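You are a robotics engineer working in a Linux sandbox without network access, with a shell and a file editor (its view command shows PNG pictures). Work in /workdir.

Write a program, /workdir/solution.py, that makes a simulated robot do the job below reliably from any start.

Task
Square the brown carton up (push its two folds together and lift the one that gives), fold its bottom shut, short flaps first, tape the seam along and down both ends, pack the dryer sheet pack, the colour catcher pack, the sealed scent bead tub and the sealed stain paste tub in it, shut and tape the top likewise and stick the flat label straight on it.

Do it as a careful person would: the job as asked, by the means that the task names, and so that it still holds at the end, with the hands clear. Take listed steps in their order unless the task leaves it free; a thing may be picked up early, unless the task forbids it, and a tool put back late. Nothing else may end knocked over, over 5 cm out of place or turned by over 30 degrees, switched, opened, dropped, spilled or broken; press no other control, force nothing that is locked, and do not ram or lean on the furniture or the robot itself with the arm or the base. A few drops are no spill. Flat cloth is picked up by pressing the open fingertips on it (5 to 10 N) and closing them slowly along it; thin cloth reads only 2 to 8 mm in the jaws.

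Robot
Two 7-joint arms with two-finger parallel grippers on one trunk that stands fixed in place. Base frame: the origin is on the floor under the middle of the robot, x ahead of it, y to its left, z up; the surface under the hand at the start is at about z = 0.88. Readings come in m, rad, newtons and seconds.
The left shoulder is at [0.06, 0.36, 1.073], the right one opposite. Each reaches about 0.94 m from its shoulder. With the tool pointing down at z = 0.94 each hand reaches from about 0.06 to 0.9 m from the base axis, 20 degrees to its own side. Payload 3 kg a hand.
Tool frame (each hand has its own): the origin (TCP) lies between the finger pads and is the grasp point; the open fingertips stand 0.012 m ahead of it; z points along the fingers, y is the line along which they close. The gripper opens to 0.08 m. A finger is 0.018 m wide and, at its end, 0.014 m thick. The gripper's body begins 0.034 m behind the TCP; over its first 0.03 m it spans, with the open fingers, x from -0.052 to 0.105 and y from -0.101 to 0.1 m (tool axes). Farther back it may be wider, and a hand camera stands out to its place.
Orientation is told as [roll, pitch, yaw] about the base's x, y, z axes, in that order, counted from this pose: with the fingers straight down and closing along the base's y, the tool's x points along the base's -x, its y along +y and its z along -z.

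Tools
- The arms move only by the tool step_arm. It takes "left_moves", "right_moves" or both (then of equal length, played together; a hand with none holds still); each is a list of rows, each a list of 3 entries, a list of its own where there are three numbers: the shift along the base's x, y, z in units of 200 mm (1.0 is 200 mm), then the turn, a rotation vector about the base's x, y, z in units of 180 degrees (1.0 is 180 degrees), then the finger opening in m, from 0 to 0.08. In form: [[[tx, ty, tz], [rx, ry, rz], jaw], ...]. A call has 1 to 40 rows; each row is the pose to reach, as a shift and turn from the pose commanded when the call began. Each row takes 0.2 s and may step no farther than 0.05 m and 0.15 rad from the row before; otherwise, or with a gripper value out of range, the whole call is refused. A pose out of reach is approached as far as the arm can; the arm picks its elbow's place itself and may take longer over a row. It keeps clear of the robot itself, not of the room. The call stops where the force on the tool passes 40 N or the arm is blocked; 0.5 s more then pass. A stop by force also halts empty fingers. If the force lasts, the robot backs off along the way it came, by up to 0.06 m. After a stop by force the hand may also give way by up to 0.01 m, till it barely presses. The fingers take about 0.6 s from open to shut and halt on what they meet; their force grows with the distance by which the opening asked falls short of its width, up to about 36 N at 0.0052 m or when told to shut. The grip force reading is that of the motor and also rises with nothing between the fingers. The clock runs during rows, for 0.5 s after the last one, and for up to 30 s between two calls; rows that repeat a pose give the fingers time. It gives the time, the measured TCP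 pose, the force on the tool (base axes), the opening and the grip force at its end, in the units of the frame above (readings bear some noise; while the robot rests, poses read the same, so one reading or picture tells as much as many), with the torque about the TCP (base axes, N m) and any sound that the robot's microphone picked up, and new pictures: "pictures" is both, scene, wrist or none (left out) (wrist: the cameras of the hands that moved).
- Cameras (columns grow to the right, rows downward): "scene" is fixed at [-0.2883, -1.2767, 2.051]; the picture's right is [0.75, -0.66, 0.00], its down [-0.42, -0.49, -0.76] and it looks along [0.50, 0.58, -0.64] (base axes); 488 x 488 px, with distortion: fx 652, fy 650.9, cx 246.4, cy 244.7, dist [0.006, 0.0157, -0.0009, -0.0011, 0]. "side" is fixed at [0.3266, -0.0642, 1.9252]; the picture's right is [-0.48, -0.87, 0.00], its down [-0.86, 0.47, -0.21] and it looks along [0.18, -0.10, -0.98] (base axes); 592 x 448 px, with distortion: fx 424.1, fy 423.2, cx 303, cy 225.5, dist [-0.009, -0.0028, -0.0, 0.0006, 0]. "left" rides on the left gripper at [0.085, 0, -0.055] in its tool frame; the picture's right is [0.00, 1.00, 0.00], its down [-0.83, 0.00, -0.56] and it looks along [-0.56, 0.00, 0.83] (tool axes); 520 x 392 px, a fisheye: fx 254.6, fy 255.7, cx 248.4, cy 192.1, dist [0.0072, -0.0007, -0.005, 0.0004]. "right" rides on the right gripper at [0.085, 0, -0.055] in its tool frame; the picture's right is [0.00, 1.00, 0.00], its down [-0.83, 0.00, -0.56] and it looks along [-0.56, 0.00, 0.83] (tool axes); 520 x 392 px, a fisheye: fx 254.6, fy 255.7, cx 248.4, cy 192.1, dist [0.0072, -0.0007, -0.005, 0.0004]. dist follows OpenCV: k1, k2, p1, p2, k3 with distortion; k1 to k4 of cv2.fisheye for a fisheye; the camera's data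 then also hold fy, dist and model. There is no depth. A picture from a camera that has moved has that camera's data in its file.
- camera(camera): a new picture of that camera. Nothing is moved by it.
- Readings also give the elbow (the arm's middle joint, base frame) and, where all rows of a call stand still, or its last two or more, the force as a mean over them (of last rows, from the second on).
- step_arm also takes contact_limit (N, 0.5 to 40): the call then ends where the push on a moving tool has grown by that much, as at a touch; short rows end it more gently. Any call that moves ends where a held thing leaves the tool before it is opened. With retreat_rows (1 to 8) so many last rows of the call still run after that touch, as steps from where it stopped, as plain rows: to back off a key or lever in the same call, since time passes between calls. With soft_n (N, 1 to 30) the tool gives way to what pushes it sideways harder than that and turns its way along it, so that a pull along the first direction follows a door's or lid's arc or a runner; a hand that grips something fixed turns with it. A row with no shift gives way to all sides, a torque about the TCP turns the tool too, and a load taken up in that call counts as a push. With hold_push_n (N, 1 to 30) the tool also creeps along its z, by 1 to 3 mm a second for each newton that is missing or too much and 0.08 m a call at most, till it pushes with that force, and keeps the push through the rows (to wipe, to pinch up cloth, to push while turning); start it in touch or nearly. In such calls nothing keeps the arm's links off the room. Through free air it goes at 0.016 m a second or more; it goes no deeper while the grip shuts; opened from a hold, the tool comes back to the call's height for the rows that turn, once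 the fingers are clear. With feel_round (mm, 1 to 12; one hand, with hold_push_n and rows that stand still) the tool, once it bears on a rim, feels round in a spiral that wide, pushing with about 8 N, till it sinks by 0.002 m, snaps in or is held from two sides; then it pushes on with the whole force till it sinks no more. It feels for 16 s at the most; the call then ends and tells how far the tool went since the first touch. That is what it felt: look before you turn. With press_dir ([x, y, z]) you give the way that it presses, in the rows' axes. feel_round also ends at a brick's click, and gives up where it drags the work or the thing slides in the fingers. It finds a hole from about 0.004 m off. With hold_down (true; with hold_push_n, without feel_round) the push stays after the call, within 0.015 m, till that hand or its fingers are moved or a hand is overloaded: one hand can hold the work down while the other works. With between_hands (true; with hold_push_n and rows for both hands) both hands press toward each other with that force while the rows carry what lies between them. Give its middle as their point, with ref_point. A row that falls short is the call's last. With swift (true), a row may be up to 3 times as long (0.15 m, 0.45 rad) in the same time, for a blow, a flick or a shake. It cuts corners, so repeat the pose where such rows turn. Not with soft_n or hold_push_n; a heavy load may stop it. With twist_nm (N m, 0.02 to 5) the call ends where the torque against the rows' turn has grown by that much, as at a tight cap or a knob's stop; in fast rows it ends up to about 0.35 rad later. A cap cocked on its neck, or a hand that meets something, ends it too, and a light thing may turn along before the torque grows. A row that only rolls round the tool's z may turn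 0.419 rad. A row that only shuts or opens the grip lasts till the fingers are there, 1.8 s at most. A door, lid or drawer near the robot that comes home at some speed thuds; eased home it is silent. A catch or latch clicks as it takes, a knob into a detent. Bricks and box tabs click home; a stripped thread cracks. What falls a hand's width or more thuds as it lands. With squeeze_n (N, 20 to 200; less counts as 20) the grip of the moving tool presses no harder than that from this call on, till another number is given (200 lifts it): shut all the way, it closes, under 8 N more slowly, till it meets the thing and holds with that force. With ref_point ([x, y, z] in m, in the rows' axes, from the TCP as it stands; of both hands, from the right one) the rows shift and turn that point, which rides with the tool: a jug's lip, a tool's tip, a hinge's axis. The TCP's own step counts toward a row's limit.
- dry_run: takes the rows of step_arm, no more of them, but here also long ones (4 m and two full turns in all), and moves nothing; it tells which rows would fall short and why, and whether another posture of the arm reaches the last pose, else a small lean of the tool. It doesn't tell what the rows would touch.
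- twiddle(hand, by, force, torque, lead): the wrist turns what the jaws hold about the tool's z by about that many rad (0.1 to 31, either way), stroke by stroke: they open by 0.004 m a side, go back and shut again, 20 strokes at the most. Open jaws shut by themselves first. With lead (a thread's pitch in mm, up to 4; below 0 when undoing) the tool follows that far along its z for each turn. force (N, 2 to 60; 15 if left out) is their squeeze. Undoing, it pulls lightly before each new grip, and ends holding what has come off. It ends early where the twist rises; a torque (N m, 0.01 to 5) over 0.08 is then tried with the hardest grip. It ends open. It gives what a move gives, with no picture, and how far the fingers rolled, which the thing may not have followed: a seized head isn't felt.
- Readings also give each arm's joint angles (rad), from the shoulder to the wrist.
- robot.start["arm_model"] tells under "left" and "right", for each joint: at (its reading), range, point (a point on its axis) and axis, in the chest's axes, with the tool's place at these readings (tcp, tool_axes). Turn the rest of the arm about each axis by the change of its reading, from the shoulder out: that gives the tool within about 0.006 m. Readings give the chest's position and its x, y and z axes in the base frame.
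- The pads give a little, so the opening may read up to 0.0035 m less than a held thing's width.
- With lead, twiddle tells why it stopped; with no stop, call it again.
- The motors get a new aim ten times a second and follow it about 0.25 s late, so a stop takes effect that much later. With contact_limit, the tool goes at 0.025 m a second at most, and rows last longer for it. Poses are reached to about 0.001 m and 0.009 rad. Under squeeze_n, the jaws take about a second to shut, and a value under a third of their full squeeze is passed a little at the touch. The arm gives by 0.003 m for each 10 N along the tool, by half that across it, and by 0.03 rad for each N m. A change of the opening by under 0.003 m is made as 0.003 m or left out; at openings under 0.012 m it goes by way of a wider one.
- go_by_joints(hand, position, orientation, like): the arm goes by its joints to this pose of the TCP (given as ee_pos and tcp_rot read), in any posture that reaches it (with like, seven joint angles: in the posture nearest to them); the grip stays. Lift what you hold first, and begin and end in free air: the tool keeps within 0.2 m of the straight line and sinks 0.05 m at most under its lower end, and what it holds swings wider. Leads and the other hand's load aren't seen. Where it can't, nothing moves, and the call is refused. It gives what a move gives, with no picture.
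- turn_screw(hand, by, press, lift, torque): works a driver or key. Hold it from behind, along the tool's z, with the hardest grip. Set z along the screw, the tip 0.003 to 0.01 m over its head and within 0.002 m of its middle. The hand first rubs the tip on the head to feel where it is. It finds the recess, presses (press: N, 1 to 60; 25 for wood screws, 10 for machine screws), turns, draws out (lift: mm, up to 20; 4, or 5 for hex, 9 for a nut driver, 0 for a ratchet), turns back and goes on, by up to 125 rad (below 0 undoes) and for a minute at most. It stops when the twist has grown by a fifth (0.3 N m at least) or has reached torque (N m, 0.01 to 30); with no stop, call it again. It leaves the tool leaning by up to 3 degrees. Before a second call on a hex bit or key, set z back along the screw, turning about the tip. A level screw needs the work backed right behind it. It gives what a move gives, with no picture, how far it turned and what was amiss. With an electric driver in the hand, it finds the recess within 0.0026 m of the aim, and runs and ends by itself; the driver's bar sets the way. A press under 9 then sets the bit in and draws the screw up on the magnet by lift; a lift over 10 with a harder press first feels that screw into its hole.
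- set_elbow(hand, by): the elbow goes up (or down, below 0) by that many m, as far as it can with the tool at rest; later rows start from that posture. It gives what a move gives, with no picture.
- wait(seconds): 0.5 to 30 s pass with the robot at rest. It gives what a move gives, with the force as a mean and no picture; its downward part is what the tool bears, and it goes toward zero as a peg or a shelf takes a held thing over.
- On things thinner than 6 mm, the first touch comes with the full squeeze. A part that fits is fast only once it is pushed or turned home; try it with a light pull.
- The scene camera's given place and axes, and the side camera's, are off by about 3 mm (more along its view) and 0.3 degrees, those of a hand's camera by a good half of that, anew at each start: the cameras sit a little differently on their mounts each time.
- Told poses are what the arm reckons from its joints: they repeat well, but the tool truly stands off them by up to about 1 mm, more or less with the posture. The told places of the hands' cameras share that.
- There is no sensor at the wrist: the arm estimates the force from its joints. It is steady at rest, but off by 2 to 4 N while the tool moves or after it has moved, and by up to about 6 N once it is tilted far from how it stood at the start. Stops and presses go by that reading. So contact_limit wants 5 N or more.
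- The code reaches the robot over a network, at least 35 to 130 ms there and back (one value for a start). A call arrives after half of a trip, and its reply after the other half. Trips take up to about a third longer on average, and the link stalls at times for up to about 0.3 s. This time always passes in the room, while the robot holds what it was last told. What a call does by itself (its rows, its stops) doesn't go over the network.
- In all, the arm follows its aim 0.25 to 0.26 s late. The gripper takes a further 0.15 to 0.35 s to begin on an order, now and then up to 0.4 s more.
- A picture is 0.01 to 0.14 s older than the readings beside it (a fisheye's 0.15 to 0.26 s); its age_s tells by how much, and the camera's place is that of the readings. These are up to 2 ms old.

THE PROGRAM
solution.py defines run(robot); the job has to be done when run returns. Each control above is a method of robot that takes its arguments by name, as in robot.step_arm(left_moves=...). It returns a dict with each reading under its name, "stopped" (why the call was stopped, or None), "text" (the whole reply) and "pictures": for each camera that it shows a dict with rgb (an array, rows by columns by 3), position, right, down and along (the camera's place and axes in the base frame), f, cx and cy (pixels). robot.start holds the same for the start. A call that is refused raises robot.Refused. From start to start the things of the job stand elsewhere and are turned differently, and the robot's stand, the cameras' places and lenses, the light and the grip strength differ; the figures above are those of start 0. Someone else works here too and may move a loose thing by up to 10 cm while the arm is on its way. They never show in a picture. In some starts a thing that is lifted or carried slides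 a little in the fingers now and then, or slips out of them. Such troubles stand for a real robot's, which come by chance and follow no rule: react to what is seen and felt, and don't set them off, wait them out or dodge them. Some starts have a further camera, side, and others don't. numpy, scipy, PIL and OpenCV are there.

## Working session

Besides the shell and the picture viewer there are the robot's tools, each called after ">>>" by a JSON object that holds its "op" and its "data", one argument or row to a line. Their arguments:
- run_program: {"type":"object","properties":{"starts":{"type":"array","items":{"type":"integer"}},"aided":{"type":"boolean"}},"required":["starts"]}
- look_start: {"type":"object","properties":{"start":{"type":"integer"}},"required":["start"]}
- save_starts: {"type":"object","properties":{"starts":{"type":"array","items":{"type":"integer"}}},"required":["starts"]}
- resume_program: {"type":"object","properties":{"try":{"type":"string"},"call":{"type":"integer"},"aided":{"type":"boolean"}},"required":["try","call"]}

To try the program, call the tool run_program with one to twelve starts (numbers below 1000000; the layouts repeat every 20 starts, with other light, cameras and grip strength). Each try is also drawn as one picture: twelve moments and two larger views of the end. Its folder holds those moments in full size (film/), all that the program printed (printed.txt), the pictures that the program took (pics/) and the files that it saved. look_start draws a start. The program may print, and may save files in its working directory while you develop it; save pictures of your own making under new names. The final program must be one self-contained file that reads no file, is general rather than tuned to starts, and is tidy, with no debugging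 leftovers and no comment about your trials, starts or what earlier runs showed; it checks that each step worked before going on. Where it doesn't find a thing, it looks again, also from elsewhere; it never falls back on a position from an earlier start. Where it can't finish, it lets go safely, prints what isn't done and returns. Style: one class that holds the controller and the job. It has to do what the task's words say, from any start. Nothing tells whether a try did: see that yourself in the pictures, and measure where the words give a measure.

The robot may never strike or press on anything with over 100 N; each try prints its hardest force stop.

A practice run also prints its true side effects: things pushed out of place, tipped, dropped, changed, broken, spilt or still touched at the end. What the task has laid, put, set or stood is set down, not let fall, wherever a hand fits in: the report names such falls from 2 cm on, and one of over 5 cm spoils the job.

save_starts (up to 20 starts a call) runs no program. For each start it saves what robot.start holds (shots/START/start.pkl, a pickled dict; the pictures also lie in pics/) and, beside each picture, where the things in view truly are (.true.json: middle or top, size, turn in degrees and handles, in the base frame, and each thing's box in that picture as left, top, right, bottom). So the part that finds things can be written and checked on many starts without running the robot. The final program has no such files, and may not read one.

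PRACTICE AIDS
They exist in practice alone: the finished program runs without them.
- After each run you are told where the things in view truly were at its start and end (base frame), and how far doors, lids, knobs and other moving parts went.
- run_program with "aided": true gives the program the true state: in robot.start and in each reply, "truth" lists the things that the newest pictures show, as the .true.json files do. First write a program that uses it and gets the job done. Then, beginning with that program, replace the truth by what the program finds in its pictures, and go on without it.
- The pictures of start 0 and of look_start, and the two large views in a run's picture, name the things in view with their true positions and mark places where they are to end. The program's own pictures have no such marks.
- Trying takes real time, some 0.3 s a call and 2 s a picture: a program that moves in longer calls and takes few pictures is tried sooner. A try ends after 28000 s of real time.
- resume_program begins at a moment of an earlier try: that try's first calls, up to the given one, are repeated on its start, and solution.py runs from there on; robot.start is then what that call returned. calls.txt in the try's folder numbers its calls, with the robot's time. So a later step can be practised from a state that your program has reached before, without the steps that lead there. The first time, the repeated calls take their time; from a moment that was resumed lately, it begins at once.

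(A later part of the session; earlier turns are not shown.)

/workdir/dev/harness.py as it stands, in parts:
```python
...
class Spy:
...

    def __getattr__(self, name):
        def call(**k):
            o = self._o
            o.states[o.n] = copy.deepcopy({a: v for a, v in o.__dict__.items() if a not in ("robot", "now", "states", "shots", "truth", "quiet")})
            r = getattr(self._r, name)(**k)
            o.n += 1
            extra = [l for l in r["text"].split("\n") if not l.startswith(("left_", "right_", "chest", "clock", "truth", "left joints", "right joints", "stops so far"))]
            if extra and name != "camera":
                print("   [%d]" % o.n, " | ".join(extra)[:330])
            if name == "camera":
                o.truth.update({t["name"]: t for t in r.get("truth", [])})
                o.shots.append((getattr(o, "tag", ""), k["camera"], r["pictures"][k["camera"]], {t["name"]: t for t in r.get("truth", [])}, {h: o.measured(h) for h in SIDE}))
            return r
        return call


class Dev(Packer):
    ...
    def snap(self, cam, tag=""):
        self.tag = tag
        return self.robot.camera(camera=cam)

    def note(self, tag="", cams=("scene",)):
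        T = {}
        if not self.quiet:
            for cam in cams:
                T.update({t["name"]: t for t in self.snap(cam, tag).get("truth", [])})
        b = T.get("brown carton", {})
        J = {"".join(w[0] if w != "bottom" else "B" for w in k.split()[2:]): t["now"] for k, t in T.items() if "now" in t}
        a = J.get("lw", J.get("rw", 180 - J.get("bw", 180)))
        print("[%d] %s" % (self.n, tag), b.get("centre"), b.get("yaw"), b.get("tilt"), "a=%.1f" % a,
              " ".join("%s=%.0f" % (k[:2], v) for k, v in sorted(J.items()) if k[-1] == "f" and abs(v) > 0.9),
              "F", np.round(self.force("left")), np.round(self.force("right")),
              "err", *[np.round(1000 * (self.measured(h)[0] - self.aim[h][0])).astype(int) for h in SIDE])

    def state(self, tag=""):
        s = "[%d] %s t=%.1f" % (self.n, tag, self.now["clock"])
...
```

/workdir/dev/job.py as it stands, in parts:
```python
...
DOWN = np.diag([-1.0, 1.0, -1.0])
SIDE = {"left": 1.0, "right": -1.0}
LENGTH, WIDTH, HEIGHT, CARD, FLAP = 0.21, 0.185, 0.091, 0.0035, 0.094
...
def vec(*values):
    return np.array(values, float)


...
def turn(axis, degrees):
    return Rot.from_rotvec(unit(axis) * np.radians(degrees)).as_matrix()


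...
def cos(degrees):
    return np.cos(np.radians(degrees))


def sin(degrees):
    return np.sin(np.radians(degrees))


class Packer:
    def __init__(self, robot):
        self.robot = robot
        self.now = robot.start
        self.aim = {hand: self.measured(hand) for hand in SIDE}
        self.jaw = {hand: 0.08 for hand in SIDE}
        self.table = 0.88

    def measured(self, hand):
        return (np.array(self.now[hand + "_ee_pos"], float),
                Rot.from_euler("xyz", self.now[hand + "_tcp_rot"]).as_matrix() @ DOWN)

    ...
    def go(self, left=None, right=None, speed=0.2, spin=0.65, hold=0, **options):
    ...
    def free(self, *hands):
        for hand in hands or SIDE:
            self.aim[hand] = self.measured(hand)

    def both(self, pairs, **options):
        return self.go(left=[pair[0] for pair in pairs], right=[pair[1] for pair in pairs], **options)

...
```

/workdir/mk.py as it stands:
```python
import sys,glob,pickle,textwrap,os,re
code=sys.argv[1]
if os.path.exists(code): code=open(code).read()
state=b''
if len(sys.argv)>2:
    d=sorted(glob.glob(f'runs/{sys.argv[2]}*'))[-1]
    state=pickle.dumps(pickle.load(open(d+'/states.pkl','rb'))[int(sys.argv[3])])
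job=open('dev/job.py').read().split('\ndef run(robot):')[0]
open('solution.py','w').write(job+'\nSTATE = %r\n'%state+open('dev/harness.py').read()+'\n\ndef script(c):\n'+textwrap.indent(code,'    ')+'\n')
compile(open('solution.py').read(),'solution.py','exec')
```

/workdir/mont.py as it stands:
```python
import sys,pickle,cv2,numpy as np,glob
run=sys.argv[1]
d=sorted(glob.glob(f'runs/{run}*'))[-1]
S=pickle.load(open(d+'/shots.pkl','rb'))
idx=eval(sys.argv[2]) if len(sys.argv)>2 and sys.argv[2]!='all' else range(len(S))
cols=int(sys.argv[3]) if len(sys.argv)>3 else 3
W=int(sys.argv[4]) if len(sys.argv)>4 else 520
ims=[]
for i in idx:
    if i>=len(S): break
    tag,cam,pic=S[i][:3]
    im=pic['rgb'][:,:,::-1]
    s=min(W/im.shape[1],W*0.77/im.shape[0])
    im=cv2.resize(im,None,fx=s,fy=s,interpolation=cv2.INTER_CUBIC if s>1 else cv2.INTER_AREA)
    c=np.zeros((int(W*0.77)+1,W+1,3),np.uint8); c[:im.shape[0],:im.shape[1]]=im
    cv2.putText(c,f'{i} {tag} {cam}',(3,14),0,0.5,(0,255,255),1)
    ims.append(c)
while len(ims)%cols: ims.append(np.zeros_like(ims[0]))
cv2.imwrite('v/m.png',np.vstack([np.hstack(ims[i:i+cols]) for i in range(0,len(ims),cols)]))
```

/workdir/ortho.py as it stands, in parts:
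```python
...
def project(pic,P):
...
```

```bash
cd /workdir && python3 - <<'E'
s=open('dev/job.py').read()
s=s.replace('''    def both(self''','''    def swing(self, hand, p, R, like):
        self.now = self.robot.go_by_joints(hand=hand, position=p.tolist(), like=list(like),
                                           orientation=Rot.from_matrix(R @ DOWN.T).as_euler("xyz").tolist())
        self.free(hand)

    def both(self''')
s+='''
    # ---- taping

    def take_gun(self):
        roller, G = self.find_gun()
        self.gun_home = roller, G
        R = G @ GUN_HOLD
        p = roller + G @ GUN_GRIP
        self.go(right=[(p + 0.12 * Z, R, 0.06), (p + 0.04 * Z,)])
        self.go(right=(p,), speed=0.06, hold=1)
        self.note("at gun")
        self.go(right=(None, None, 0.0), hold=2)
        self.go(right=(p + 0.03 * Z,), speed=0.06)
        self.go(right=(p + 0.25 * Z,))

    def gun_pose(self, along, up, lean):
        B = turn(Z, self.yaw)
        G = B @ turn(X, -lean) @ np.column_stack([-Z, -Y, -X])
        return self.centre + B @ vec(0, along, HEIGHT / 2 + CARD / 2 + up) + G @ GUN_GRIP, G @ GUN_HOLD
'''
s=s.replace('''class Packer:''','''GUN_GRIP = vec(-0.21, 0.034, 0.004)
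GUN_HOLD = turn(Y, -33) @ DOWN


class Packer:''')
open('dev/job.py','w').write(s)
s=open('dev/harness.py').read()
s=s.replace('''    def __getattr__(self, name):
        if name.startswith("find_")''','''    def true_gun(self):
        self.go(right=(self.spot + vec(0.05, -0.35, 0.28), DOWN))
        self.snap("right")
        g = self.truth["red tape gun"]
        G = turn(Z, g["yaw"])
        return np.array(g["handles"][0]) - G @ vec(-0.234, 0.034, 0), G

    def __getattr__(self, name):
        if name.startswith("find_")''')
s=s.replace('''for h in SIDE])

    def state''','''for h in SIDE],
              *([] if "red tape gun" not in T else ["gun", np.round(1000 * GUN_HOLD @ self.measured("right")[1].T @ (np.array(T["red tape gun"]["centre"]) - self.measured("right")[0])), self.now["right_gripper_width"]]))

    def state''')
open('dev/harness.py','w').write(s)
E
cat > /tmp/s.py <<'E'
c.centre=vec(0.505,-0.3225,1.0195); c.yaw=-3
c.take_gun(); c.note("lifted",("scene","right")); c.state()
c.swing("right",*c.gun_pose(-0.2,0.03,-20),[0.7,-0.96,-0.8,2.62,-1.2,0.6,-2.2])
c.note("up",("scene","left")); c.state()
c.go(right=c.gun_pose(-0.135,-0.06,-40)); c.note("by wall"); c.state()
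for y in (-0.124,-0.119,-0.114):
    c.go(right=c.gun_pose(y,-0.06,-40),speed=0.02,hold=2); c.note("wall %s"%y)
for z in (-0.04,-0.02,-0.003):
    c.go(right=c.gun_pose(-0.114,z,-40),speed=0.02,hold=2); c.note("wall z %s"%z)
c.go(right=[c.gun_pose(-0.112,0.006,-30),c.gun_pose(-0.1,0.009,-10)],speed=0.02,spin=0.3,hold=2); c.note("corner",("scene","left"))
for y in (-0.07,-0.03,0.01):
    c.go(right=c.gun_pose(y,0.009,0),speed=0.03,hold=2); c.note("top %s"%y,("scene","left"))
c.state()
E
python3 mk.py /tmp/s.py 030 82
```

```text
(no output)
```

>>> {"op": "resume_program", "data": {
  "try": "030_start11",
  "call": 82,
  "aided": true
}}

```text
start 11: the program crashed; ended at 135 s after 2 calls; force stops 0; side effects: welcome back bottom is still touched; welcome front bottom is still touched; picture: runs/031_start11/film.png
truly, at the start (base frame, m): brown carton middle [0.553, -0.233, 0.882], turned -89.0 degrees; dryer sheet pack middle [0.52, 0.075, 0.917], turned -90.0 degrees; brown carton inside top [0.513, -0.234, 0.976], turned -89.0 degrees; colour catcher pack middle [0.52, -0.035, 0.915], turned -90.0 degrees; sealed scent bead tub middle [0.44, 0.075, 0.916], turned -90.0 degrees; sealed stain paste tub middle [0.44, -0.035, 0.912], turned -90.0 degrees; flat label middle [0.64, 0.02, 0.967], turned -90.0 degrees; label feeder middle [0.666, 0.02, 0.929], turned -90.0 degrees; supplies work board middle [0.565, 0.02, 0.886], turned -90.0 degrees; brown carton back bottom flap middle [0.464, -0.42, 0.892], turned to 0.0 degrees (shut 90.0, open 0.0); brown carton back wall middle [0.557, -0.418, 0.892], turned to 178.0 degrees (shut 90.0, open 0.0); brown carton right bottom flap middle [0.469, -0.433, 0.885], turned to -0.0 degrees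 (shut 90.0, open 0.0); brown carton right wall middle [0.557, -0.431, 0.885], turned to 2.0 degrees (shut 90.0, open 0.0); brown carton back top flap middle [0.65, -0.416, 0.892], turned to 0.0 degrees (shut 90.0, open 0.0); brown carton right top flap middle [0.646, -0.429, 0.885], turned to -0.0 degrees (shut 90.0, open 0.0); brown carton front bottom flap middle [0.46, -0.235, 0.882], turned to 0.0 degrees (shut 90.0, open 0.0)
truly, at the end (base frame, m): brown carton middle [0.411, -0.32, 1.019], turned -93.0 degrees; dryer sheet pack middle [0.52, 0.075, 0.917], turned -90.0 degrees; brown carton inside top [0.505, -0.326, 1.059], turned -93.0 degrees; colour catcher pack middle [0.52, -0.035, 0.915], turned -90.0 degrees; sealed scent bead tub middle [0.44, 0.075, 0.916], turned -90.0 degrees; sealed stain paste tub middle [0.44, -0.035, 0.912], turned -90.0 degrees; flat label middle [0.64, 0.02, 0.967], turned -90.0 degrees; brown carton left bottom flap middle [0.51, -0.263, 1.061], turned to 89.8 degrees (shut 90.0, open 0.0); brown carton left wall middle [0.511, -0.216, 1.019], turned to 91.9 degrees (shut 90.0, open 0.0); brown carton front bottom flap middle [0.457, -0.323, 1.065], turned to 90.0 degrees (shut 90.0, open 0.0); brown carton back bottom flap middle [0.552, -0.322, 1.065], turned to 90.0 degrees (shut 90.0, open 0.0); brown carton left top flap middle [0.511, -0.216, 0.93], turned to -0.0 degrees (shut 90.0, open 0.0); brown carton back wall middle [0.599, -0.325, 1.019], turned to 88.1 degrees (shut 90.0, open 0.0); brown carton right bottom flap middle [0.5, -0.382, 1.061], turned to 89.8 degrees (shut 90.0, open 0.0); brown carton front top flap middle [0.41, -0.32, 0.926], turned to -0.8 degrees (shut 90.0, open 0.0); brown carton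 back top flap middle [0.598, -0.325, 0.926], turned to 1.5 degrees (shut 90.0, open 0.0)
truly, parts that move: brown carton back bottom flap turns from 90 (shut) to 0 (open) degrees: 0 at the start, -0.2 to 90.2 on the way, 90 at the end; brown carton back wall turns from 90 (shut) to 0 (open) degrees: 178 at the start, 88.1 to 178 on the way, 88.1 at the end; brown carton right bottom flap turns from 90 (shut) to 0 (open) degrees: -0 at the start, -0 to 90 on the way, 89.8 at the end; brown carton right wall turns from 90 (shut) to 0 (open) degrees: 2 at the start, 2 to 91.9 on the way, 91.9 at the end; brown carton back top flap turns from 90 (shut) to 0 (open) degrees: 0 at the start, 0 to 1.8 on the way, 1.5 at the end; brown carton right top flap turns from 90 (shut) to 0 (open) degrees: -0 at the start, -0 to -0 on the way, -0 at the end; brown carton front bottom flap turns from 90 (shut) to 0 (open) degrees: 0 at the start, 0 to 90.2 on the way, 90 at the end; brown carton left wall turns from 90 (shut) to 0 (open) degrees: 87.9 at the start, 87.6 to 91.9 on the way, 91.9 at the end
Traceback (most recent call last):
  File "solution.py", line 377, in run
    script(c)
    ~~~~~~^^^
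  File "solution.py", line 384, in script
    c.take_gun(); c.note("lifted",("scene","right")); c.state()
    ~~~~~~~~~~^^
  File "solution.py", line 266, in take_gun
    roller, G = self.find_gun()
                ~~~~~~~~~~~~~^^
  File "solution.py", line 359, in true_gun
    g = self.truth["red tape gun"]
        ~~~~~~~~~~^^^^^^^^^^^^^^^^
KeyError: 'red tape gun'
```

```bash
cd /workdir && grep -h "tape gun" runs/011*/printed.txt | head -3; python3 - <<'E'
import pickle
S=pickle.load(open('runs/031_start11/shots.pkl','rb'))
print(list(S[0][3]))
S=pickle.load(open('runs/011_start11/shots.pkl','rb'))
print(list(S[0][3]))
E
python3 mont.py 031 all 1 520
```

```text
{'name': 'red tape gun', 'centre': [0.549, -0.68, 0.921], 'size': [0.307, 0.125, 0.058], 'yaw': 4.0, 'tilt': 0, 'foot_top_z': [0.892, 0.95], 'handles': [[0.457, -0.704, 0.921]]}
{'name': 'red tape gun', 'centre': [0.55, -0.681, 1.02], 'size': [0.307, 0.125, 0.058], 'yaw': 4.0, 'tilt': 0, 'foot_top_z': [0.99, 1.05], 'handles': [[0.458, -0.705, 1.02]]}
{'name': 'red tape gun', 'centre': [0.62, -0.36, 1.108], 'size': [0.307, 0.125, 0.058], 'yaw': 0.0, 'tilt': 90, 'foot_top_z': [0.943, 1.274], 'handles': [[0.572, -0.36, 1.19]]}
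['brown carton', 'dryer sheet pack', 'brown carton inside', 'colour catcher pack', 'sealed scent bead tub', 'sealed stain paste tub', 'flat label', 'brown carton left bottom flap', 'brown carton left wall', 'brown carton front bottom flap', 'brown carton back bottom flap', 'brown carton left top flap', 'brown carton back wall', 'brown carton right bottom flap', 'brown carton front top flap', 'brown carton back top flap']
['brown carton', 'dryer sheet pack', 'brown carton inside', 'colour catcher pack', 'sealed scent bead tub', 'sealed stain paste tub', 'flat label', 'brown carton left wall', 'brown carton left bottom flap', 'brown carton left top flap', 'brown carton front bottom flap', 'brown carton front top flap', 'red tape gun', 'tape gun work board', 'brown carton back wall', 'supplies work board']
```

View /workdir/v/m.png

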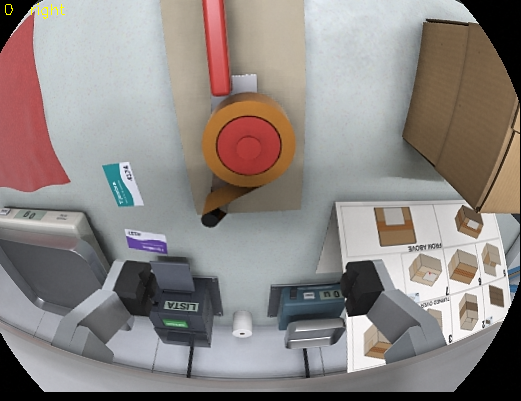

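```bash
cd /workdir && cat ortho.py; python3 - <<'E'
import pickle,sys,cv2
sys.path.insert(0,'dev')
from job import *
from ortho import *
S=pickle.load(open('runs/031_start11/shots.pkl','rb'))
pic=S[0][2]
G=turn(Z,4); o=vec(0.457,-0.704,0.921)-G@vec(-0.234,0.034,0)
im=cv2.resize(pic['rgb'][:,:,::-1],None,fx=4,fy=4,interpolation=cv2.INTER_CUBIC)
pts=[vec(0.013*cos(a),0.013*sin(a),0.026) for a in range(0,360,30)]+[vec(-0.104+0.054*cos(a),0.059+0.054*sin(a),0.024) for a in range(0,360,15)]+[vec(-0.234+x,0.034+y,0.015) for x in np.linspace(-.06,.06,7) for y in (-.011,.011)]+[vec(-0.011,0.025,0.024)]
for u in project(pic,np.array([o+G@p for p in pts])):
    cv2.circle(im,(int(u[0]*4+1.5),int(u[1]*4+1.5)),2,(0,255,0),-1)
cv2.imwrite('v/m.png',im[:1000,600:1400])
E
```

```text
import numpy as np,cv2,pickle
def project(pic,P):
    d=np.asarray(P,float)-pic['position']
    x,y,z=d@pic['right'],d@pic['down'],d@pic['along']
    k=pic['dist']
    if pic['model']=='fisheye':
        r=np.hypot(x,y)+1e-12; t=np.arctan2(r,z)
        s=t*(1+k[0]*t**2+k[1]*t**4+k[2]*t**6+k[3]*t**8)/r
        a,b=x*s,y*s
    else:
        a,b=x/z,y/z; r2=a*a+b*b; s=1+k[0]*r2+k[1]*r2*r2+k[4]*r2**3
        a,b=a*s+2*k[2]*a*b+k[3]*(r2+2*a*a),b*s+k[2]*(r2+2*b*b)+2*k[3]*a*b
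    return np.stack([pic['f']*a+pic['cx'],pic['fy']*b+pic['cy']],-1)
def ortho(pic,x0,x1,y0,y1,z,res):
    xs=np.arange(x1,x0,-res); ys=np.arange(y1,y0,-res)
    Xg,Yg=np.meshgrid(xs,ys,indexing='ij')
    uv=project(pic,np.stack([Xg,Yg,np.full_like(Xg,z)],-1)).astype(np.float32)
    return cv2.remap(np.ascontiguousarray(pic['rgb'][:,:,::-1]),uv[...,0],uv[...,1],cv2.INTER_CUBIC)
```

View /workdir/v/m.png

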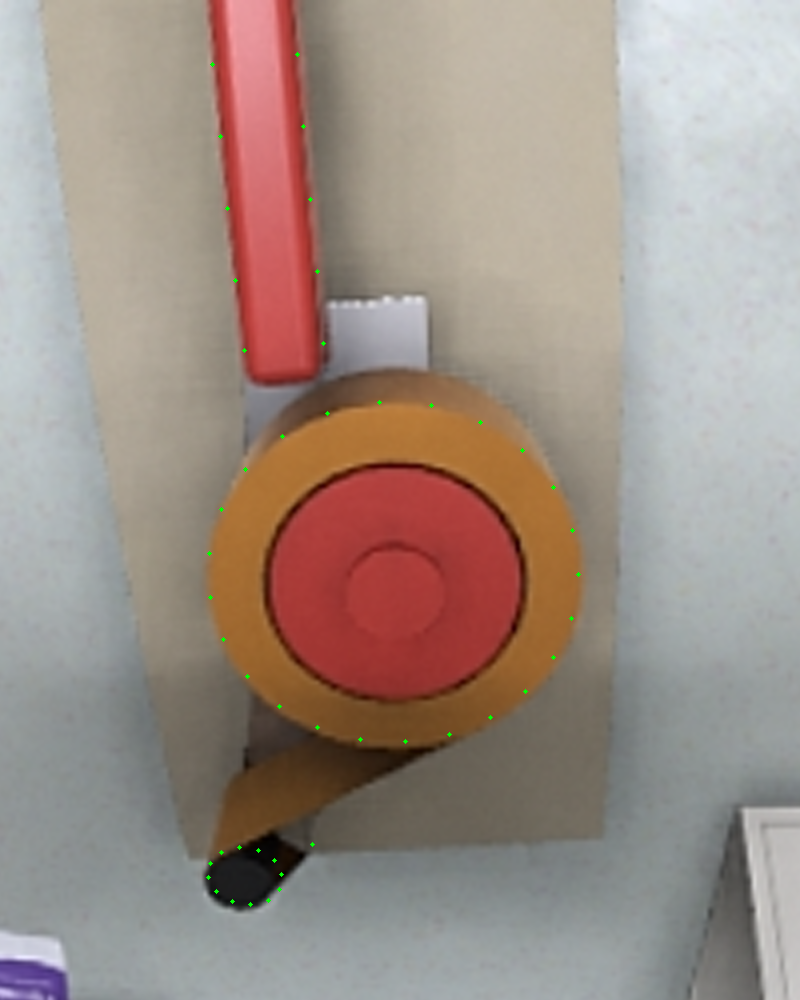

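```bash
cd /workdir && python3 - <<'E'
s=open('dev/harness.py').read()
s=s.replace('''        self.snap("right")
        g = self.truth["red tape gun"]
''','''        g = {"yaw": 4.0, "handles": [[0.457, -0.704, 0.921]]}
''')
open('dev/harness.py','w').write(s)
E
python3 mk.py /tmp/s.py 030 82
```

```text
(no output)
```

>>> {"op": "resume_program", "data": {
  "try": "030_start11",
  "call": 82,
  "aided": true
}}

```text
start 11: the program ran to its end; ended at 178 s after 38 calls; force stops 0; side effects: welcome tape is still touched; welcome back bottom is still touched; welcome front bottom is still touched; picture: runs/032_start11/film.png
truly, at the start (base frame, m): brown carton middle [0.553, -0.233, 0.882], turned -89.0 degrees; dryer sheet pack middle [0.52, 0.075, 0.917], turned -90.0 degrees; brown carton inside top [0.513, -0.234, 0.976], turned -89.0 degrees; colour catcher pack middle [0.52, -0.035, 0.915], turned -90.0 degrees; sealed scent bead tub middle [0.44, 0.075, 0.916], turned -90.0 degrees; sealed stain paste tub middle [0.44, -0.035, 0.912], turned -90.0 degrees; flat label middle [0.64, 0.02, 0.967], turned -90.0 degrees; label feeder middle [0.666, 0.02, 0.929], turned -90.0 degrees; supplies work board middle [0.565, 0.02, 0.886], turned -90.0 degrees; brown carton back bottom flap middle [0.464, -0.42, 0.892], turned to 0.0 degrees (shut 90.0, open 0.0); brown carton back wall middle [0.557, -0.418, 0.892], turned to 178.0 degrees (shut 90.0, open 0.0); brown carton right bottom flap middle [0.469, -0.433, 0.885], turned to -0.0 degrees (shut 90.0, open 0.0); brown carton right wall middle [0.557, -0.431, 0.885], turned to 2.0 degrees (shut 90.0, open 0.0); brown carton back top flap middle [0.65, -0.416, 0.892], turned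 to 0.0 degrees (shut 90.0, open 0.0); brown carton right top flap middle [0.646, -0.429, 0.885], turned to -0.0 degrees (shut 90.0, open 0.0); brown carton front bottom flap middle [0.46, -0.235, 0.882], turned to 0.0 degrees (shut 90.0, open 0.0)
truly, at the end (base frame, m): brown carton middle [0.411, -0.32, 1.019], turned -92.0 degrees; dryer sheet pack middle [0.52, 0.075, 0.917], turned -90.0 degrees; brown carton inside top [0.505, -0.324, 1.059], turned -92.0 degrees; colour catcher pack middle [0.52, -0.035, 0.915], turned -90.0 degrees; sealed scent bead tub middle [0.44, 0.075, 0.916], turned -90.0 degrees; sealed stain paste tub middle [0.44, -0.035, 0.912], turned -90.0 degrees; flat label middle [0.64, 0.02, 0.967], turned -90.0 degrees; brown carton left bottom flap middle [0.509, -0.261, 1.061], turned to 90.0 degrees (shut 90.0, open 0.0); brown carton left wall middle [0.509, -0.214, 1.019], turned to 92.0 degrees (shut 90.0, open 0.0); red tape gun middle [0.522, -0.365, 1.218], turned -2.0 degrees; brown carton front bottom flap middle [0.457, -0.322, 1.064], turned to 90.2 degrees (shut 90.0, open 0.0); brown carton back bottom flap middle [0.552, -0.319, 1.064], turned to 90.2 degrees (shut 90.0, open 0.0); brown carton back wall middle [0.599, -0.321, 1.019], turned to 88.0 degrees (shut 90.0, open 0.0); brown carton left top flap middle [0.509, -0.214, 0.93], turned to -0.0 degrees (shut 90.0, open 0.0); brown carton right bottom flap middle [0.501, -0.38, 1.061], turned to 90.0 degrees (shut 90.0, open 0.0); brown carton front top flap middle [0.411, -0.32, 0.926], turned to 0.3 degrees (shut 90.0, open 0.0)
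truly, parts that move: brown carton back bottom flap turns from 90 (shut) to 0 (open) degrees: 0 at the start, 0 to 90.2 on the way, 90.2 at the end; brown carton back wall turns from 90 (shut) to 0 (open) degrees: 178 at the start, 88 to 178 on the way, 88 at the end; brown carton right bottom flap turns from 90 (shut) to 0 (open) degrees: -0 at the start, -0 to 90 on the way, 90 at the end; brown carton right wall turns from 90 (shut) to 0 (open) degrees: 2 at the start, 2 to 91.9 on the way, 91.9 at the end; brown carton back top flap turns from 90 (shut) to 0 (open) degrees: 0 at the start, 0 to 1.5 on the way, 1.5 at the end; brown carton right top flap turns from 90 (shut) to 0 (open) degrees: -0 at the start, -0 to -0 on the way, -0 at the end; brown carton front bottom flap turns from 90 (shut) to 0 (open) degrees: 0 at the start, 0 to 90.2 on the way, 90.2 at the end; brown carton left bottom flap turns from 90 (shut) to 0 (open) degrees: 89.8 at the start, 89.8 to 90 on the way, 90 at the end
1.079 ] F=[-1.9, -1.4, 10.4] T=[-0.13, 0.19, 0.3] w=0.0348 q=[0.4  0.39 0.54 1.82 1.5  0.49 1.14]
     r p=[ 0.4852 -0.626   1.2829] F=[0.0, -4.6, -2.3] T=[0.14, 0.29, 0.2] w=0.0220 q=[ 0.57 -1.08 -0.98  2.38 -0.48  0.57 -3.12]
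[96] by wall [0.411, -0.32, 1.019] -93.0 90 a=91.9 bB=90 fB=90 lB=90 rB=90 F [-2. -1. 10.] [ 1. -4. -4.] err [1 0 4] [ 0  1 -1] gun [ 68.  18. -23.] 0.022
[96]  t=150.0
     l p=[ 0.4976 -0.229   1.079 ] F=[-1.5, -1.2, 10.0] T=[-0.11, 0.09, 0.3] w=0.0348 q=[0.4  0.39 0.54 1.82 1.5  0.49 1.14]
     r p=[ 0.4855 -0.6173  1.1451] F=[1.1, -3.5, -4.0] T=[-0.11, 0.19, 0.24] w=0.0220 q=[ 0.63 -1.21 -1.29  2.59 -0.46  0.35 -3.13]
[98] wall -0.124 [0.411, -0.32, 1.019] -93.0 90 a=91.9 bB=90 fB=90 lB=90 rB=90 F [-1. -1. 10.] [ 2. -4. -4.] err [2 0 4] [ 0  0 -1] gun [ 68.  17. -23.] 0.022
[100] wall -0.119 [0.411, -0.32, 1.019] -93.0 90 a=91.9 bB=90 fB=90 lB=90 rB=90 F [-1. -1. 10.] [-0. -5. -3.] err [2 0 4] [0 0 0] gun [ 69.  17. -23.] 0.022
[102] wall -0.114 [0.411, -0.32, 1.019] -93.0 90 a=91.9 bB=90 fB=90 lB=90 rB=90 F [-1. -1. 10.] [ 1. -8. -4.] err [2 0 4] [-1 -2  0] gun [ 68.  17. -23.] 0.022
[104] wall z -0.04 [0.41, -0.319, 1.02] -93.0 90 a=91.9 bB=90 fB=90 lB=90 rB=90 F [-2. -1. 10.] [-1. -8. -4.] err [2 0 4] [-1  0  0] gun [ 68.  17. -23.] 0.022
[106] wall z -0.02 [0.41, -0.319, 1.02] -93.0 90 a=91.9 bB=90 fB=90 lB=90 rB=90 F [-2. -1. 10.] [ 1. -5. -3.] err [2 0 4] [ 0 -1  0] gun [ 69.  18. -23.] 0.022
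[108] wall z -0.003 [0.41, -0.319, 1.02] -93.0 90 a=91.9 bB=90 fB=90 lB=90 rB=90 F [-2. -1. 10.] [ 0. -6. -3.] err [2 0 4] [0 0 0] gun [ 68.  18. -23.] 0.022
[111] corner [0.411, -0.32, 1.019] -92.0 90 a=92.0 bB=90 fB=90 lB=90 rB=90 F [-1. -1. 10.] [ 1. -6. -2.] err [2 0 4] [0 0 0] gun [ 68.  17. -23.] 0.022
[114] top -0.07 [0.411, -0.32, 1.019] -92.0 90 a=92.0 bB=90 fB=90 lB=90 rB=90 F [-2. -2.  9.] [ 1. -5.  4.] err [1 0 4] [-1  0  1] gun [ 69.  18. -23.] 0.022
[117] top -0.03 [0.411, -0.32, 1.019] -92.0 90 a=92.0 bB=90 fB=90 lB=90 rB=90 F [-1. -2.  9.] [ 1. -5.  0.] err [1 0 4] [0 0 1] gun [ 69.  17. -23.] 0.022
[120] top 0.01 [0.411, -0.32, 1.019] -92.0 90 a=92.0 bB=90 fB=90 lB=90 rB=90 F [-1. -2.  9.] [ 0. -5.  3.] err [1 0 4] [-1  0  1] gun [ 69.  18. -23.] 0.022
[120]  t=177.5
     l p=[ 0.4976 -0.2288  1.079 ] F=[-1.3, -1.7, 9.2] T=[-0.32, 0.2, 0.28] w=0.0348 q=[0.4  0.39 0.54 1.82 1.5  0.49 1.15]
     r p=[ 0.4992 -0.3463  1.2864] F=[0.3, -5.6, 3.0] T=[0.43, -0.07, 0.34] w=0.0220 q=[ 0.28 -0.83 -0.24  2.62 -0.67  0.38 -2.57]
```

```bash
cd /workdir && python3 mont.py 032 "[4,8,11,13,14,15,17,18,19]" 3 520
```

```text
(no output)
```

View /workdir/v/m.png

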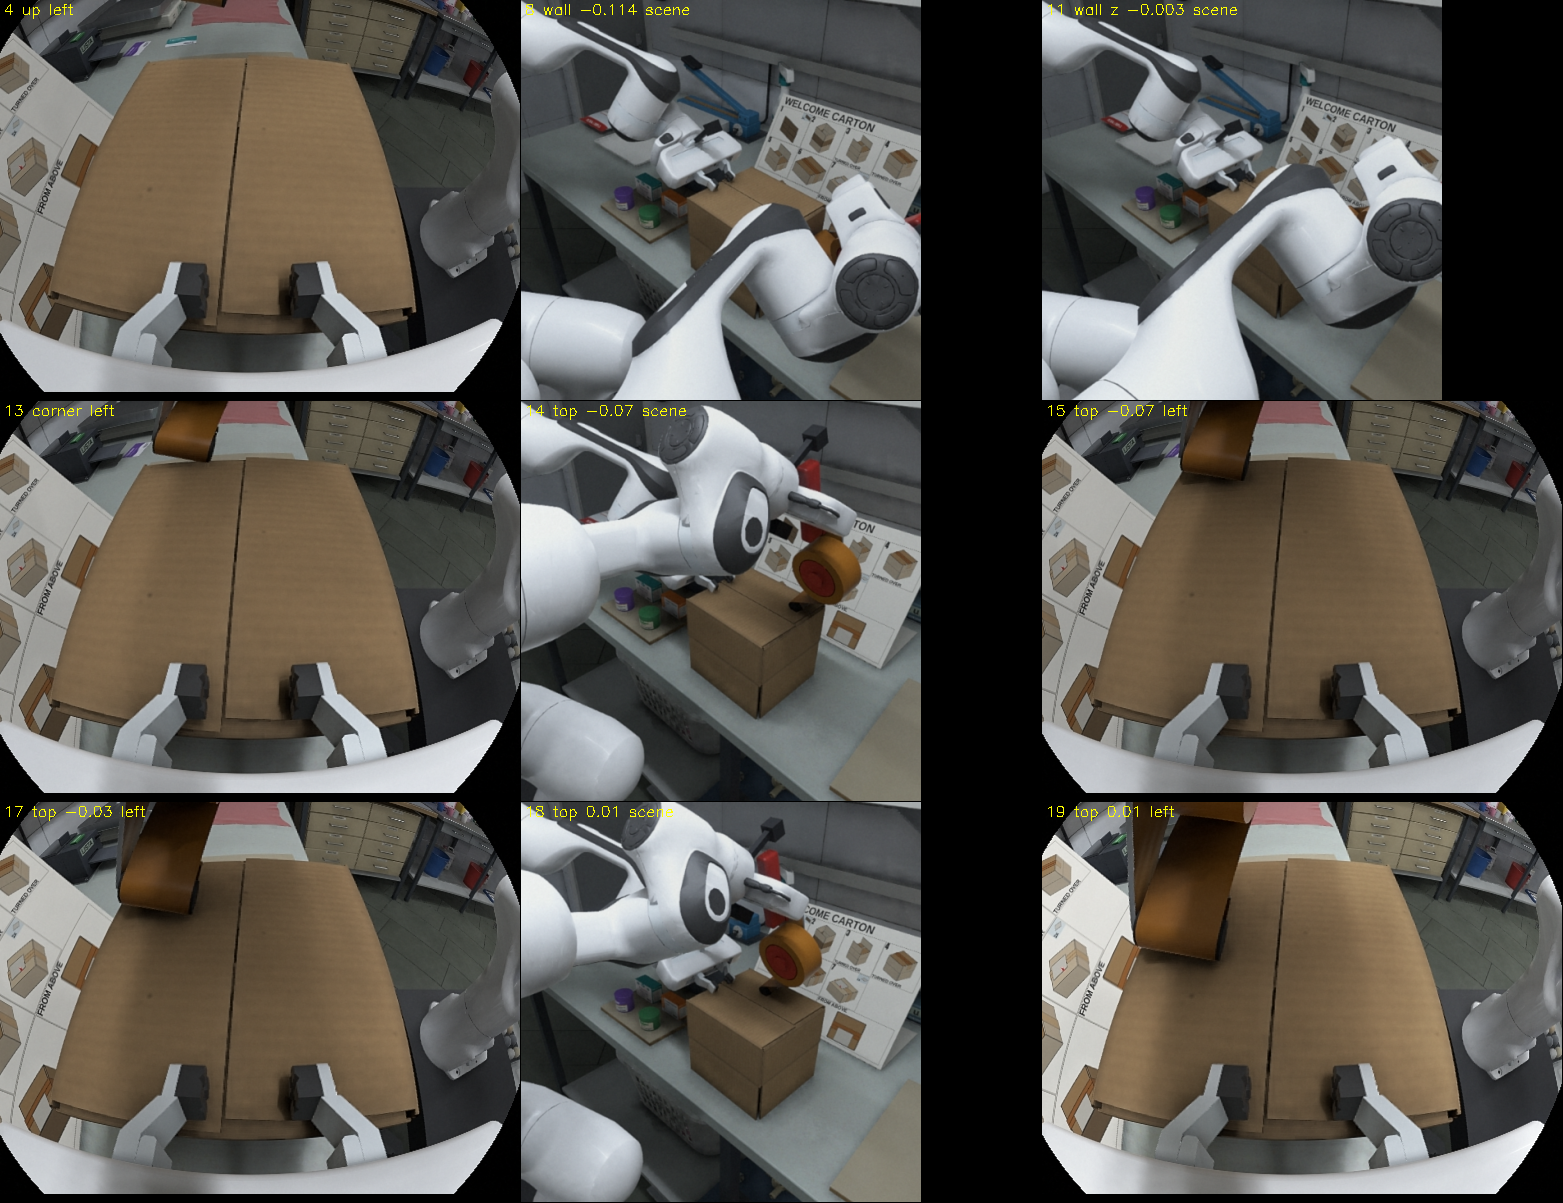

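```bash
cd /workdir && head -12 runs/032*/printed.txt | cut -c1-250; python3 - <<'E'
import pickle,sys
sys.path.insert(0,'dev')
from job import *
np.set_printoptions(precision=1,suppress=True)
S=pickle.load(open('runs/032_start11/shots.pkl','rb'))
for s in S:
    g=s[3].get('red tape gun')
    if g:
        p,R=s[4]['right']
        print(s[0],s[1],1000*GUN_HOLD@R.T@(g['centre']-p),1000*GUN_HOLD@R.T@(g['handles'][0]-p),g['tilt'])
E
python3 mont.py 032 "[1,2,3]" 3 520
```

```text
[86] at gun [0.411, -0.32, 1.019] -93.0 90 a=91.9 bB=90 fB=90 lB=90 rB=90 F [-0. -2. 10.] [ 0. -3.  0.] err [1 0 4] [1 1 1] gun [71. 16. -5.] 0.0601
[91] lifted [0.411, -0.32, 1.019] -93.0 90 a=91.9 bB=90 fB=90 lB=90 rB=90 F [-1. -1.  9.] [ 1. -3. -3.] err [2 0 4] [1 0 0] gun [ 68.  17. -23.] 0.022
[91]  t=143.5
     l p=[ 0.4978 -0.2291  1.079 ] F=[-1.2, -0.9, 9.3] T=[-0.25, 0.19, 0.16] w=0.0348 q=[0.4  0.39 0.54 1.82 1.5  0.49 1.15]
     r p=[ 0.4819 -0.702   1.1755] F=[1.4, -2.6, -3.3] T=[0.06, 0.54, 0.08] w=0.0220 q=[-0.15 -0.31 -0.57  2.23  0.32  0.8  -0.99]
[94] up [0.411, -0.32, 1.019] -93.0 90 a=91.9 bB=90 bt=2 fB=90 lB=90 rB=90 F [-2. -1. 10.] [ 0. -5. -2.] err [2 0 4] [0 0 0] gun [ 68.  17. -24.] 0.022
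[94]  t=148.2
     l p=[ 0.4977 -0.2289  1.079 ] F=[-1.9, -1.4, 10.4] T=[-0.13, 0.19, 0.3] w=0.0348 q=[0.4  0.39 0.54 1.82 1.5  0.49 1.14]
     r p=[ 0.4852 -0.626   1.2829] F=[0.0, -4.6, -2.3] T=[0.14, 0.29, 0.2] w=0.0220 q=[ 0.57 -1.08 -0.98  2.38 -0.48  0.57 -3.12]
[96] by wall [0.411, -0.32, 1.019] -93.0 90 a=91.9 bB=90 fB=90 lB=90 rB=90 F [-2. -1. 10.] [ 1. -4. -4.] err [1 0 4] [ 0  1 -1] gun [ 68.  18. -23.] 0.022
[96]  t=150.0
     l p=[ 0.4976 -0.229   1.079 ] F=[-1.5, -1.2, 10.0] T=[-0.11, 0.09, 0.3] w=0.0348 q=[0.4  0.39 0.54 1.82 1.5  0.49 1.14]
at gun scene [70.8 16.4 -4.8] [-22.6   0.3  -4.8] 0
lifted scene [ 67.9  17.  -22.6] [-22.   -0.4   0.2] 15
lifted right [ 67.9  17.  -22.6] [-22.   -0.4   0.2] 15
up scene [ 68.1  17.2 -23.6] [-22.6   0.3   0.8] 104
up left [ 68.1  17.2 -23.6] [-22.6   0.3   0.8] 104
by wall scene [ 68.2  18.  -23.1] [-22.4   0.6   0.8] 101
wall -0.124 scene [ 68.3  16.8 -23.1] [-22.2  -0.    0.2] 101
wall -0.119 scene [ 68.5  17.2 -22.9] [-22.    0.4   0.4] 101
wall -0.114 scene [ 68.3  17.3 -22.8] [-22.7   0.3   1.1] 102
wall z -0.04 scene [ 68.   17.4 -23.3] [-22.2  -0.3   0.1] 101
wall z -0.02 scene [ 68.8  17.8 -22.9] [-22.    0.6   0.6] 101
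wall z -0.003 scene [ 67.7  17.5 -23. ] [-22.5  -0.4   0.5] 101
corner scene [ 68.4  17.3 -23.1] [-22.   -0.3   0.6] 105
corner left [ 68.4  17.3 -23.1] [-22.   -0.3   0.6] 105
top -0.07 scene [ 68.5  17.7 -23.3] [-22.6   0.5   0.7] 105
top -0.07 left [ 68.5  17.7 -23.3] [-22.6   0.5   0.7] 105
top -0.03 scene [ 68.8  17.1 -22.9] [-22.2  -0.1   0.6] 105
top -0.03 left [ 68.8  17.1 -22.9] [-22.2  -0.1   0.6] 105
top 0.01 scene [ 68.5  17.8 -23.1] [-22.6  -0.4  -0. ] 105
top 0.01 left [ 68.5  17.8 -23.1] [-22.6  -0.4  -0. ] 105
```

View /workdir/v/m.png

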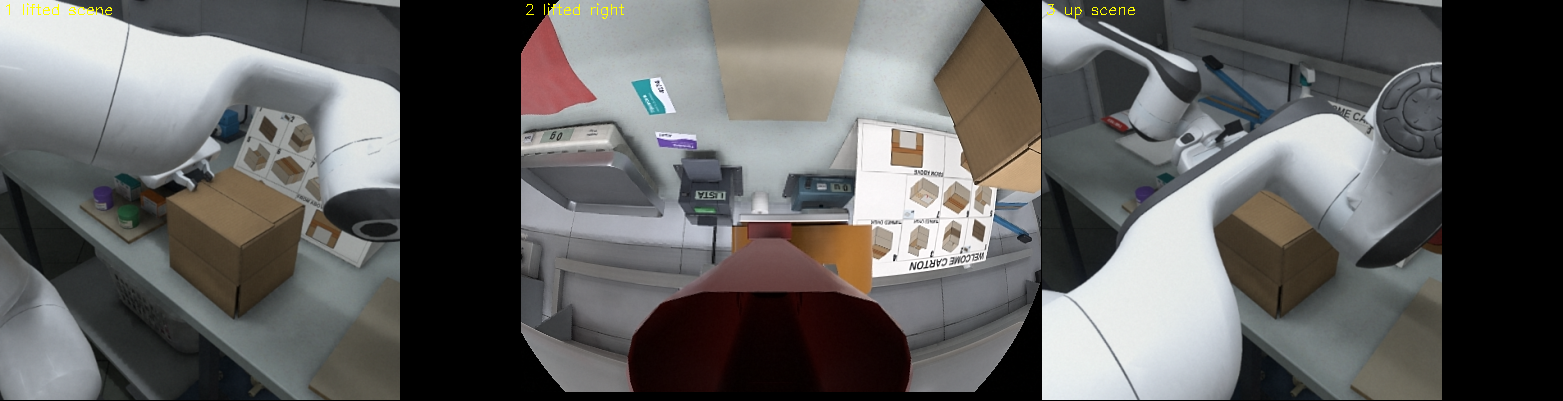

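```bash
cd /workdir; sed -i 's/^GUN_GRIP = .*/GUN_GRIP = vec(-0.2118, 0.034, 0.005)/; s/^GUN_HOLD = .*/GUN_HOLD = turn(Y, -48) @ DOWN/' dev/job.py; cat > /tmp/s.py <<'E'
c.go(right=c.gun_pose(-0.135,-0.06,-40)); c.note("by wall")
for y in (-0.122,-0.117,-0.112):
    c.go(right=c.gun_pose(y,-0.06,-40),speed=0.02,hold=2); c.note("wall %s"%y)
for z in (-0.03,-0.003):
    c.go(right=c.gun_pose(-0.112,z,-40),speed=0.02,hold=2); c.note("wall z %s"%z)
c.go(right=[c.gun_pose(-0.110,0.006,-30),c.gun_pose(-0.1,0.008,-10)],speed=0.02,spin=0.3,hold=2); c.note("corner",("scene","left"))
for y in (-0.07,-0.03,0.01):
    c.go(right=c.gun_pose(y,0.008,0),speed=0.03,hold=2); c.note("top %s"%y,("scene","left"))
c.state()
E
python3 mk.py /tmp/s.py 032 96
```

```text
(no output)
```

>>> {"op": "resume_program", "data": {
  "try": "032_start11",
  "call": 96,
  "aided": true
}}

```text
start 11: the program ran to its end; ended at 178 s after 24 calls; force stops 0; side effects: welcome tape is still touched; welcome back bottom is still touched; welcome front bottom is still touched; picture: runs/033_start11/film.png
truly, at the start (base frame, m): brown carton middle [0.553, -0.233, 0.882], turned -89.0 degrees; dryer sheet pack middle [0.52, 0.075, 0.917], turned -90.0 degrees; brown carton inside top [0.513, -0.234, 0.976], turned -89.0 degrees; colour catcher pack middle [0.52, -0.035, 0.915], turned -90.0 degrees; sealed scent bead tub middle [0.44, 0.075, 0.916], turned -90.0 degrees; sealed stain paste tub middle [0.44, -0.035, 0.912], turned -90.0 degrees; flat label middle [0.64, 0.02, 0.967], turned -90.0 degrees; label feeder middle [0.666, 0.02, 0.929], turned -90.0 degrees; supplies work board middle [0.565, 0.02, 0.886], turned -90.0 degrees; brown carton back bottom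 flap middle [0.464, -0.42, 0.892], turned to 0.0 degrees (shut 90.0, open 0.0); brown carton back wall middle [0.557, -0.418, 0.892], turned to 178.0 degrees (shut 90.0, open 0.0); brown carton right bottom flap middle [0.469, -0.433, 0.885], turned to -0.0 degrees (shut 90.0, open 0.0); brown carton right wall middle [0.557, -0.431, 0.885], turned to 2.0 degrees (shut 90.0, open 0.0); brown carton back top flap middle [0.65, -0.416, 0.892], turned to 0.0 degrees (shut 90.0, open 0.0); brown carton right top flap middle [0.646, -0.429, 0.885], turned to -0.0 degrees (shut 90.0, open 0.0); brown carton front bottom flap middle [0.46, -0.235, 0.882], turned to 0.0 degrees (shut 90.0, open 0.0)
truly, at the end (base frame, m): brown carton middle [0.41, -0.29, 1.036], turned -94.0 degrees; dryer sheet pack middle [0.52, 0.075, 0.917], turned -90.0 degrees; brown carton inside top [0.504, -0.288, 1.076], turned -94.0 degrees; colour catcher pack middle [0.52, -0.035, 0.915], turned -90.0 degrees; sealed scent bead tub middle [0.44, 0.075, 0.916], turned -90.0 degrees; sealed stain paste tub middle [0.44, -0.035, 0.912], turned -90.0 degrees; flat label middle [0.64, 0.02, 0.967], turned -90.0 degrees; brown carton left bottom flap middle [0.509, -0.225, 1.065], turned to 90.0 degrees (shut 90.0, open 0.0); brown carton front bottom flap middle [0.457, -0.284, 1.081], turned to 90.3 degrees (shut 90.0, open 0.0); brown carton back bottom flap middle [0.552, -0.283, 1.081], turned to 90.3 degrees (shut 90.0, open 0.0); brown carton left wall middle [0.51, -0.188, 1.015], turned to 91.9 degrees (shut 90.0, open 0.0); red tape gun middle [0.5, -0.396, 1.224], turned -95.0 degrees; brown carton right bottom flap middle [0.499, -0.343, 1.089], turned to 90.0 degrees (shut 90.0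, open 0.0); brown carton back wall middle [0.598, -0.295, 1.037], turned to 88.1 degrees (shut 90.0, open 0.0); brown carton left top flap middle [0.51, -0.206, 0.928], turned to -0.0 degrees (shut 90.0, open 0.0); brown carton right wall middle [0.498, -0.397, 1.058], turned to 91.9 degrees (shut 90.0, open 0.0)
truly, parts that move: brown carton back bottom flap turns from 90 (shut) to 0 (open) degrees: 0 at the start, 0 to 90.3 on the way, 90.3 at the end; brown carton back wall turns from 90 (shut) to 0 (open) degrees: 178 at the start, 88.1 to 178 on the way, 88.1 at the end; brown carton right bottom flap turns from 90 (shut) to 0 (open) degrees: -0 at the start, -0 to 90 on the way, 90 at the end; brown carton right wall turns from 90 (shut) to 0 (open) degrees: 2 at the start, 2 to 91.9 on the way, 91.9 at the end; brown carton back top flap turns from 90 (shut) to 0 (open) degrees: 0 at the start, 0 to 0 on the way, 0 at the end; brown carton right top flap turns from 90 (shut) to 0 (open) degrees: -0 at the start, -0 to -0 on the way, -0 at the end; brown carton front bottom flap turns from 90 (shut) to 0 (open) degrees: 0 at the start, 0 to 90.3 on the way, 90.3 at the end; brown carton left bottom flap turns from 90 (shut) to 0 (open) degrees: 89.8 at the start, 89.8 to 90 on the way, 90 at the end
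[98] by wall [0.411, -0.32, 1.019] -93.0 90 a=91.9 bB=90 fB=90 lB=90 rB=90 F [-1. -1.  9.] [ 2. -2. -6.] err [2 0 4] [-1  1 -1] gun [72. 18. -5.] 0.022
[100] wall -0.122 [0.411, -0.32, 1.019] -93.0 90 a=91.9 bB=90 fB=90 lB=90 rB=90 F [-1. -1.  9.] [-1. -4. -4.] err [2 0 4] [ 0  1 -1] gun [72. 18. -4.] 0.022
[102] wall -0.117 [0.41, -0.319, 1.02] -93.0 90 a=91.9 bB=90 fB=90 lB=90 rB=90 F [-1. -1. 10.] [ 0. -6. -4.] err [2 0 4] [-1 -1  0] gun [72. 18. -5.] 0.022
[104] wall -0.112 [0.41, -0.314, 1.023] -93.0 90 a=91.9 bB=90 fB=90 lB=90 rB=90 F [-1. -1. 11.] [ 1. -7. -3.] err [2 0 5] [ 0 -1  0] gun [72. 17. -5.] 0.022
[106] wall z -0.03 [0.41, -0.314, 1.023] -93.0 90 a=91.9 bB=90 fB=90 lB=90 rB=90 F [-1. -1. 11.] [-1. -6. -4.] err [2 0 5] [0 0 0] gun [72. 18. -5.] 0.022
[108] wall z -0.003 [0.41, -0.315, 1.022] -93.0 90 a=91.9 bB=90 fB=90 lB=90 rB=90 F [-1. -1. 10.] [-0. -5. -4.] err [2 0 5] [ 0 -1  0] gun [72. 17. -4.] 0.022
[111] corner [0.41, -0.307, 1.027] -93.0 90 a=91.9 bB=90 fB=90 lB=90 rB=90 F [-0.  0. 14.] [ 0. -7. -3.] err [2 1 6] [ 0 -1  0] gun [72. 18. -4.] 0.022
   [112] heard: rip
[114] top -0.07 [0.41, -0.299, 1.032] -94.0 90 a=91.9 bB=90 fB=90 lB=90 rB=90 F [ 1.  2. 17.] [ 1. -9. -2.] err [2 1 8] [-1 -1 -1] gun [71. 23. -4.] 0.0233
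[117] top -0.03 [0.41, -0.294, 1.034] -94.0 90 a=91.9 bB=90 fB=90 lB=90 rB=90 F [ 1.  3. 19.] [  1. -12.  -1.] err [2 1 9] [ 0 -2  0] gun [69. 33. -4.] 0.0275
[120] top 0.01 [0.41, -0.29, 1.036] -94.0 90 a=91.9 bB=90 fB=90 lB=90 rB=90 F [ 0.  4. 22.] [  0. -13.  -1.] err [ 2  2 11] [-1 -3  0] gun [65. 44. -4.] 0.0323
[120]  t=178.1
     l p=[ 0.4985 -0.227   1.0853] F=[0.4, 4.0, 21.7] T=[-0.26, 0.53, 0.11] w=0.0348 q=[0.39 0.38 0.54 1.82 1.49 0.5  1.16]
     r p=[ 0.4982 -0.3488  1.2869] F=[1.0, -14.1, -0.6] T=[-1.58, 0.24, 0.31] w=0.0323 q=[ 0.52 -0.81 -0.35  2.44 -0.63  0.82 -2.64]
```

```bash
cd /workdir && python3 mont.py 033 "[6,7,8,9,12,13]" 2 700
```

```text
(no output)
```

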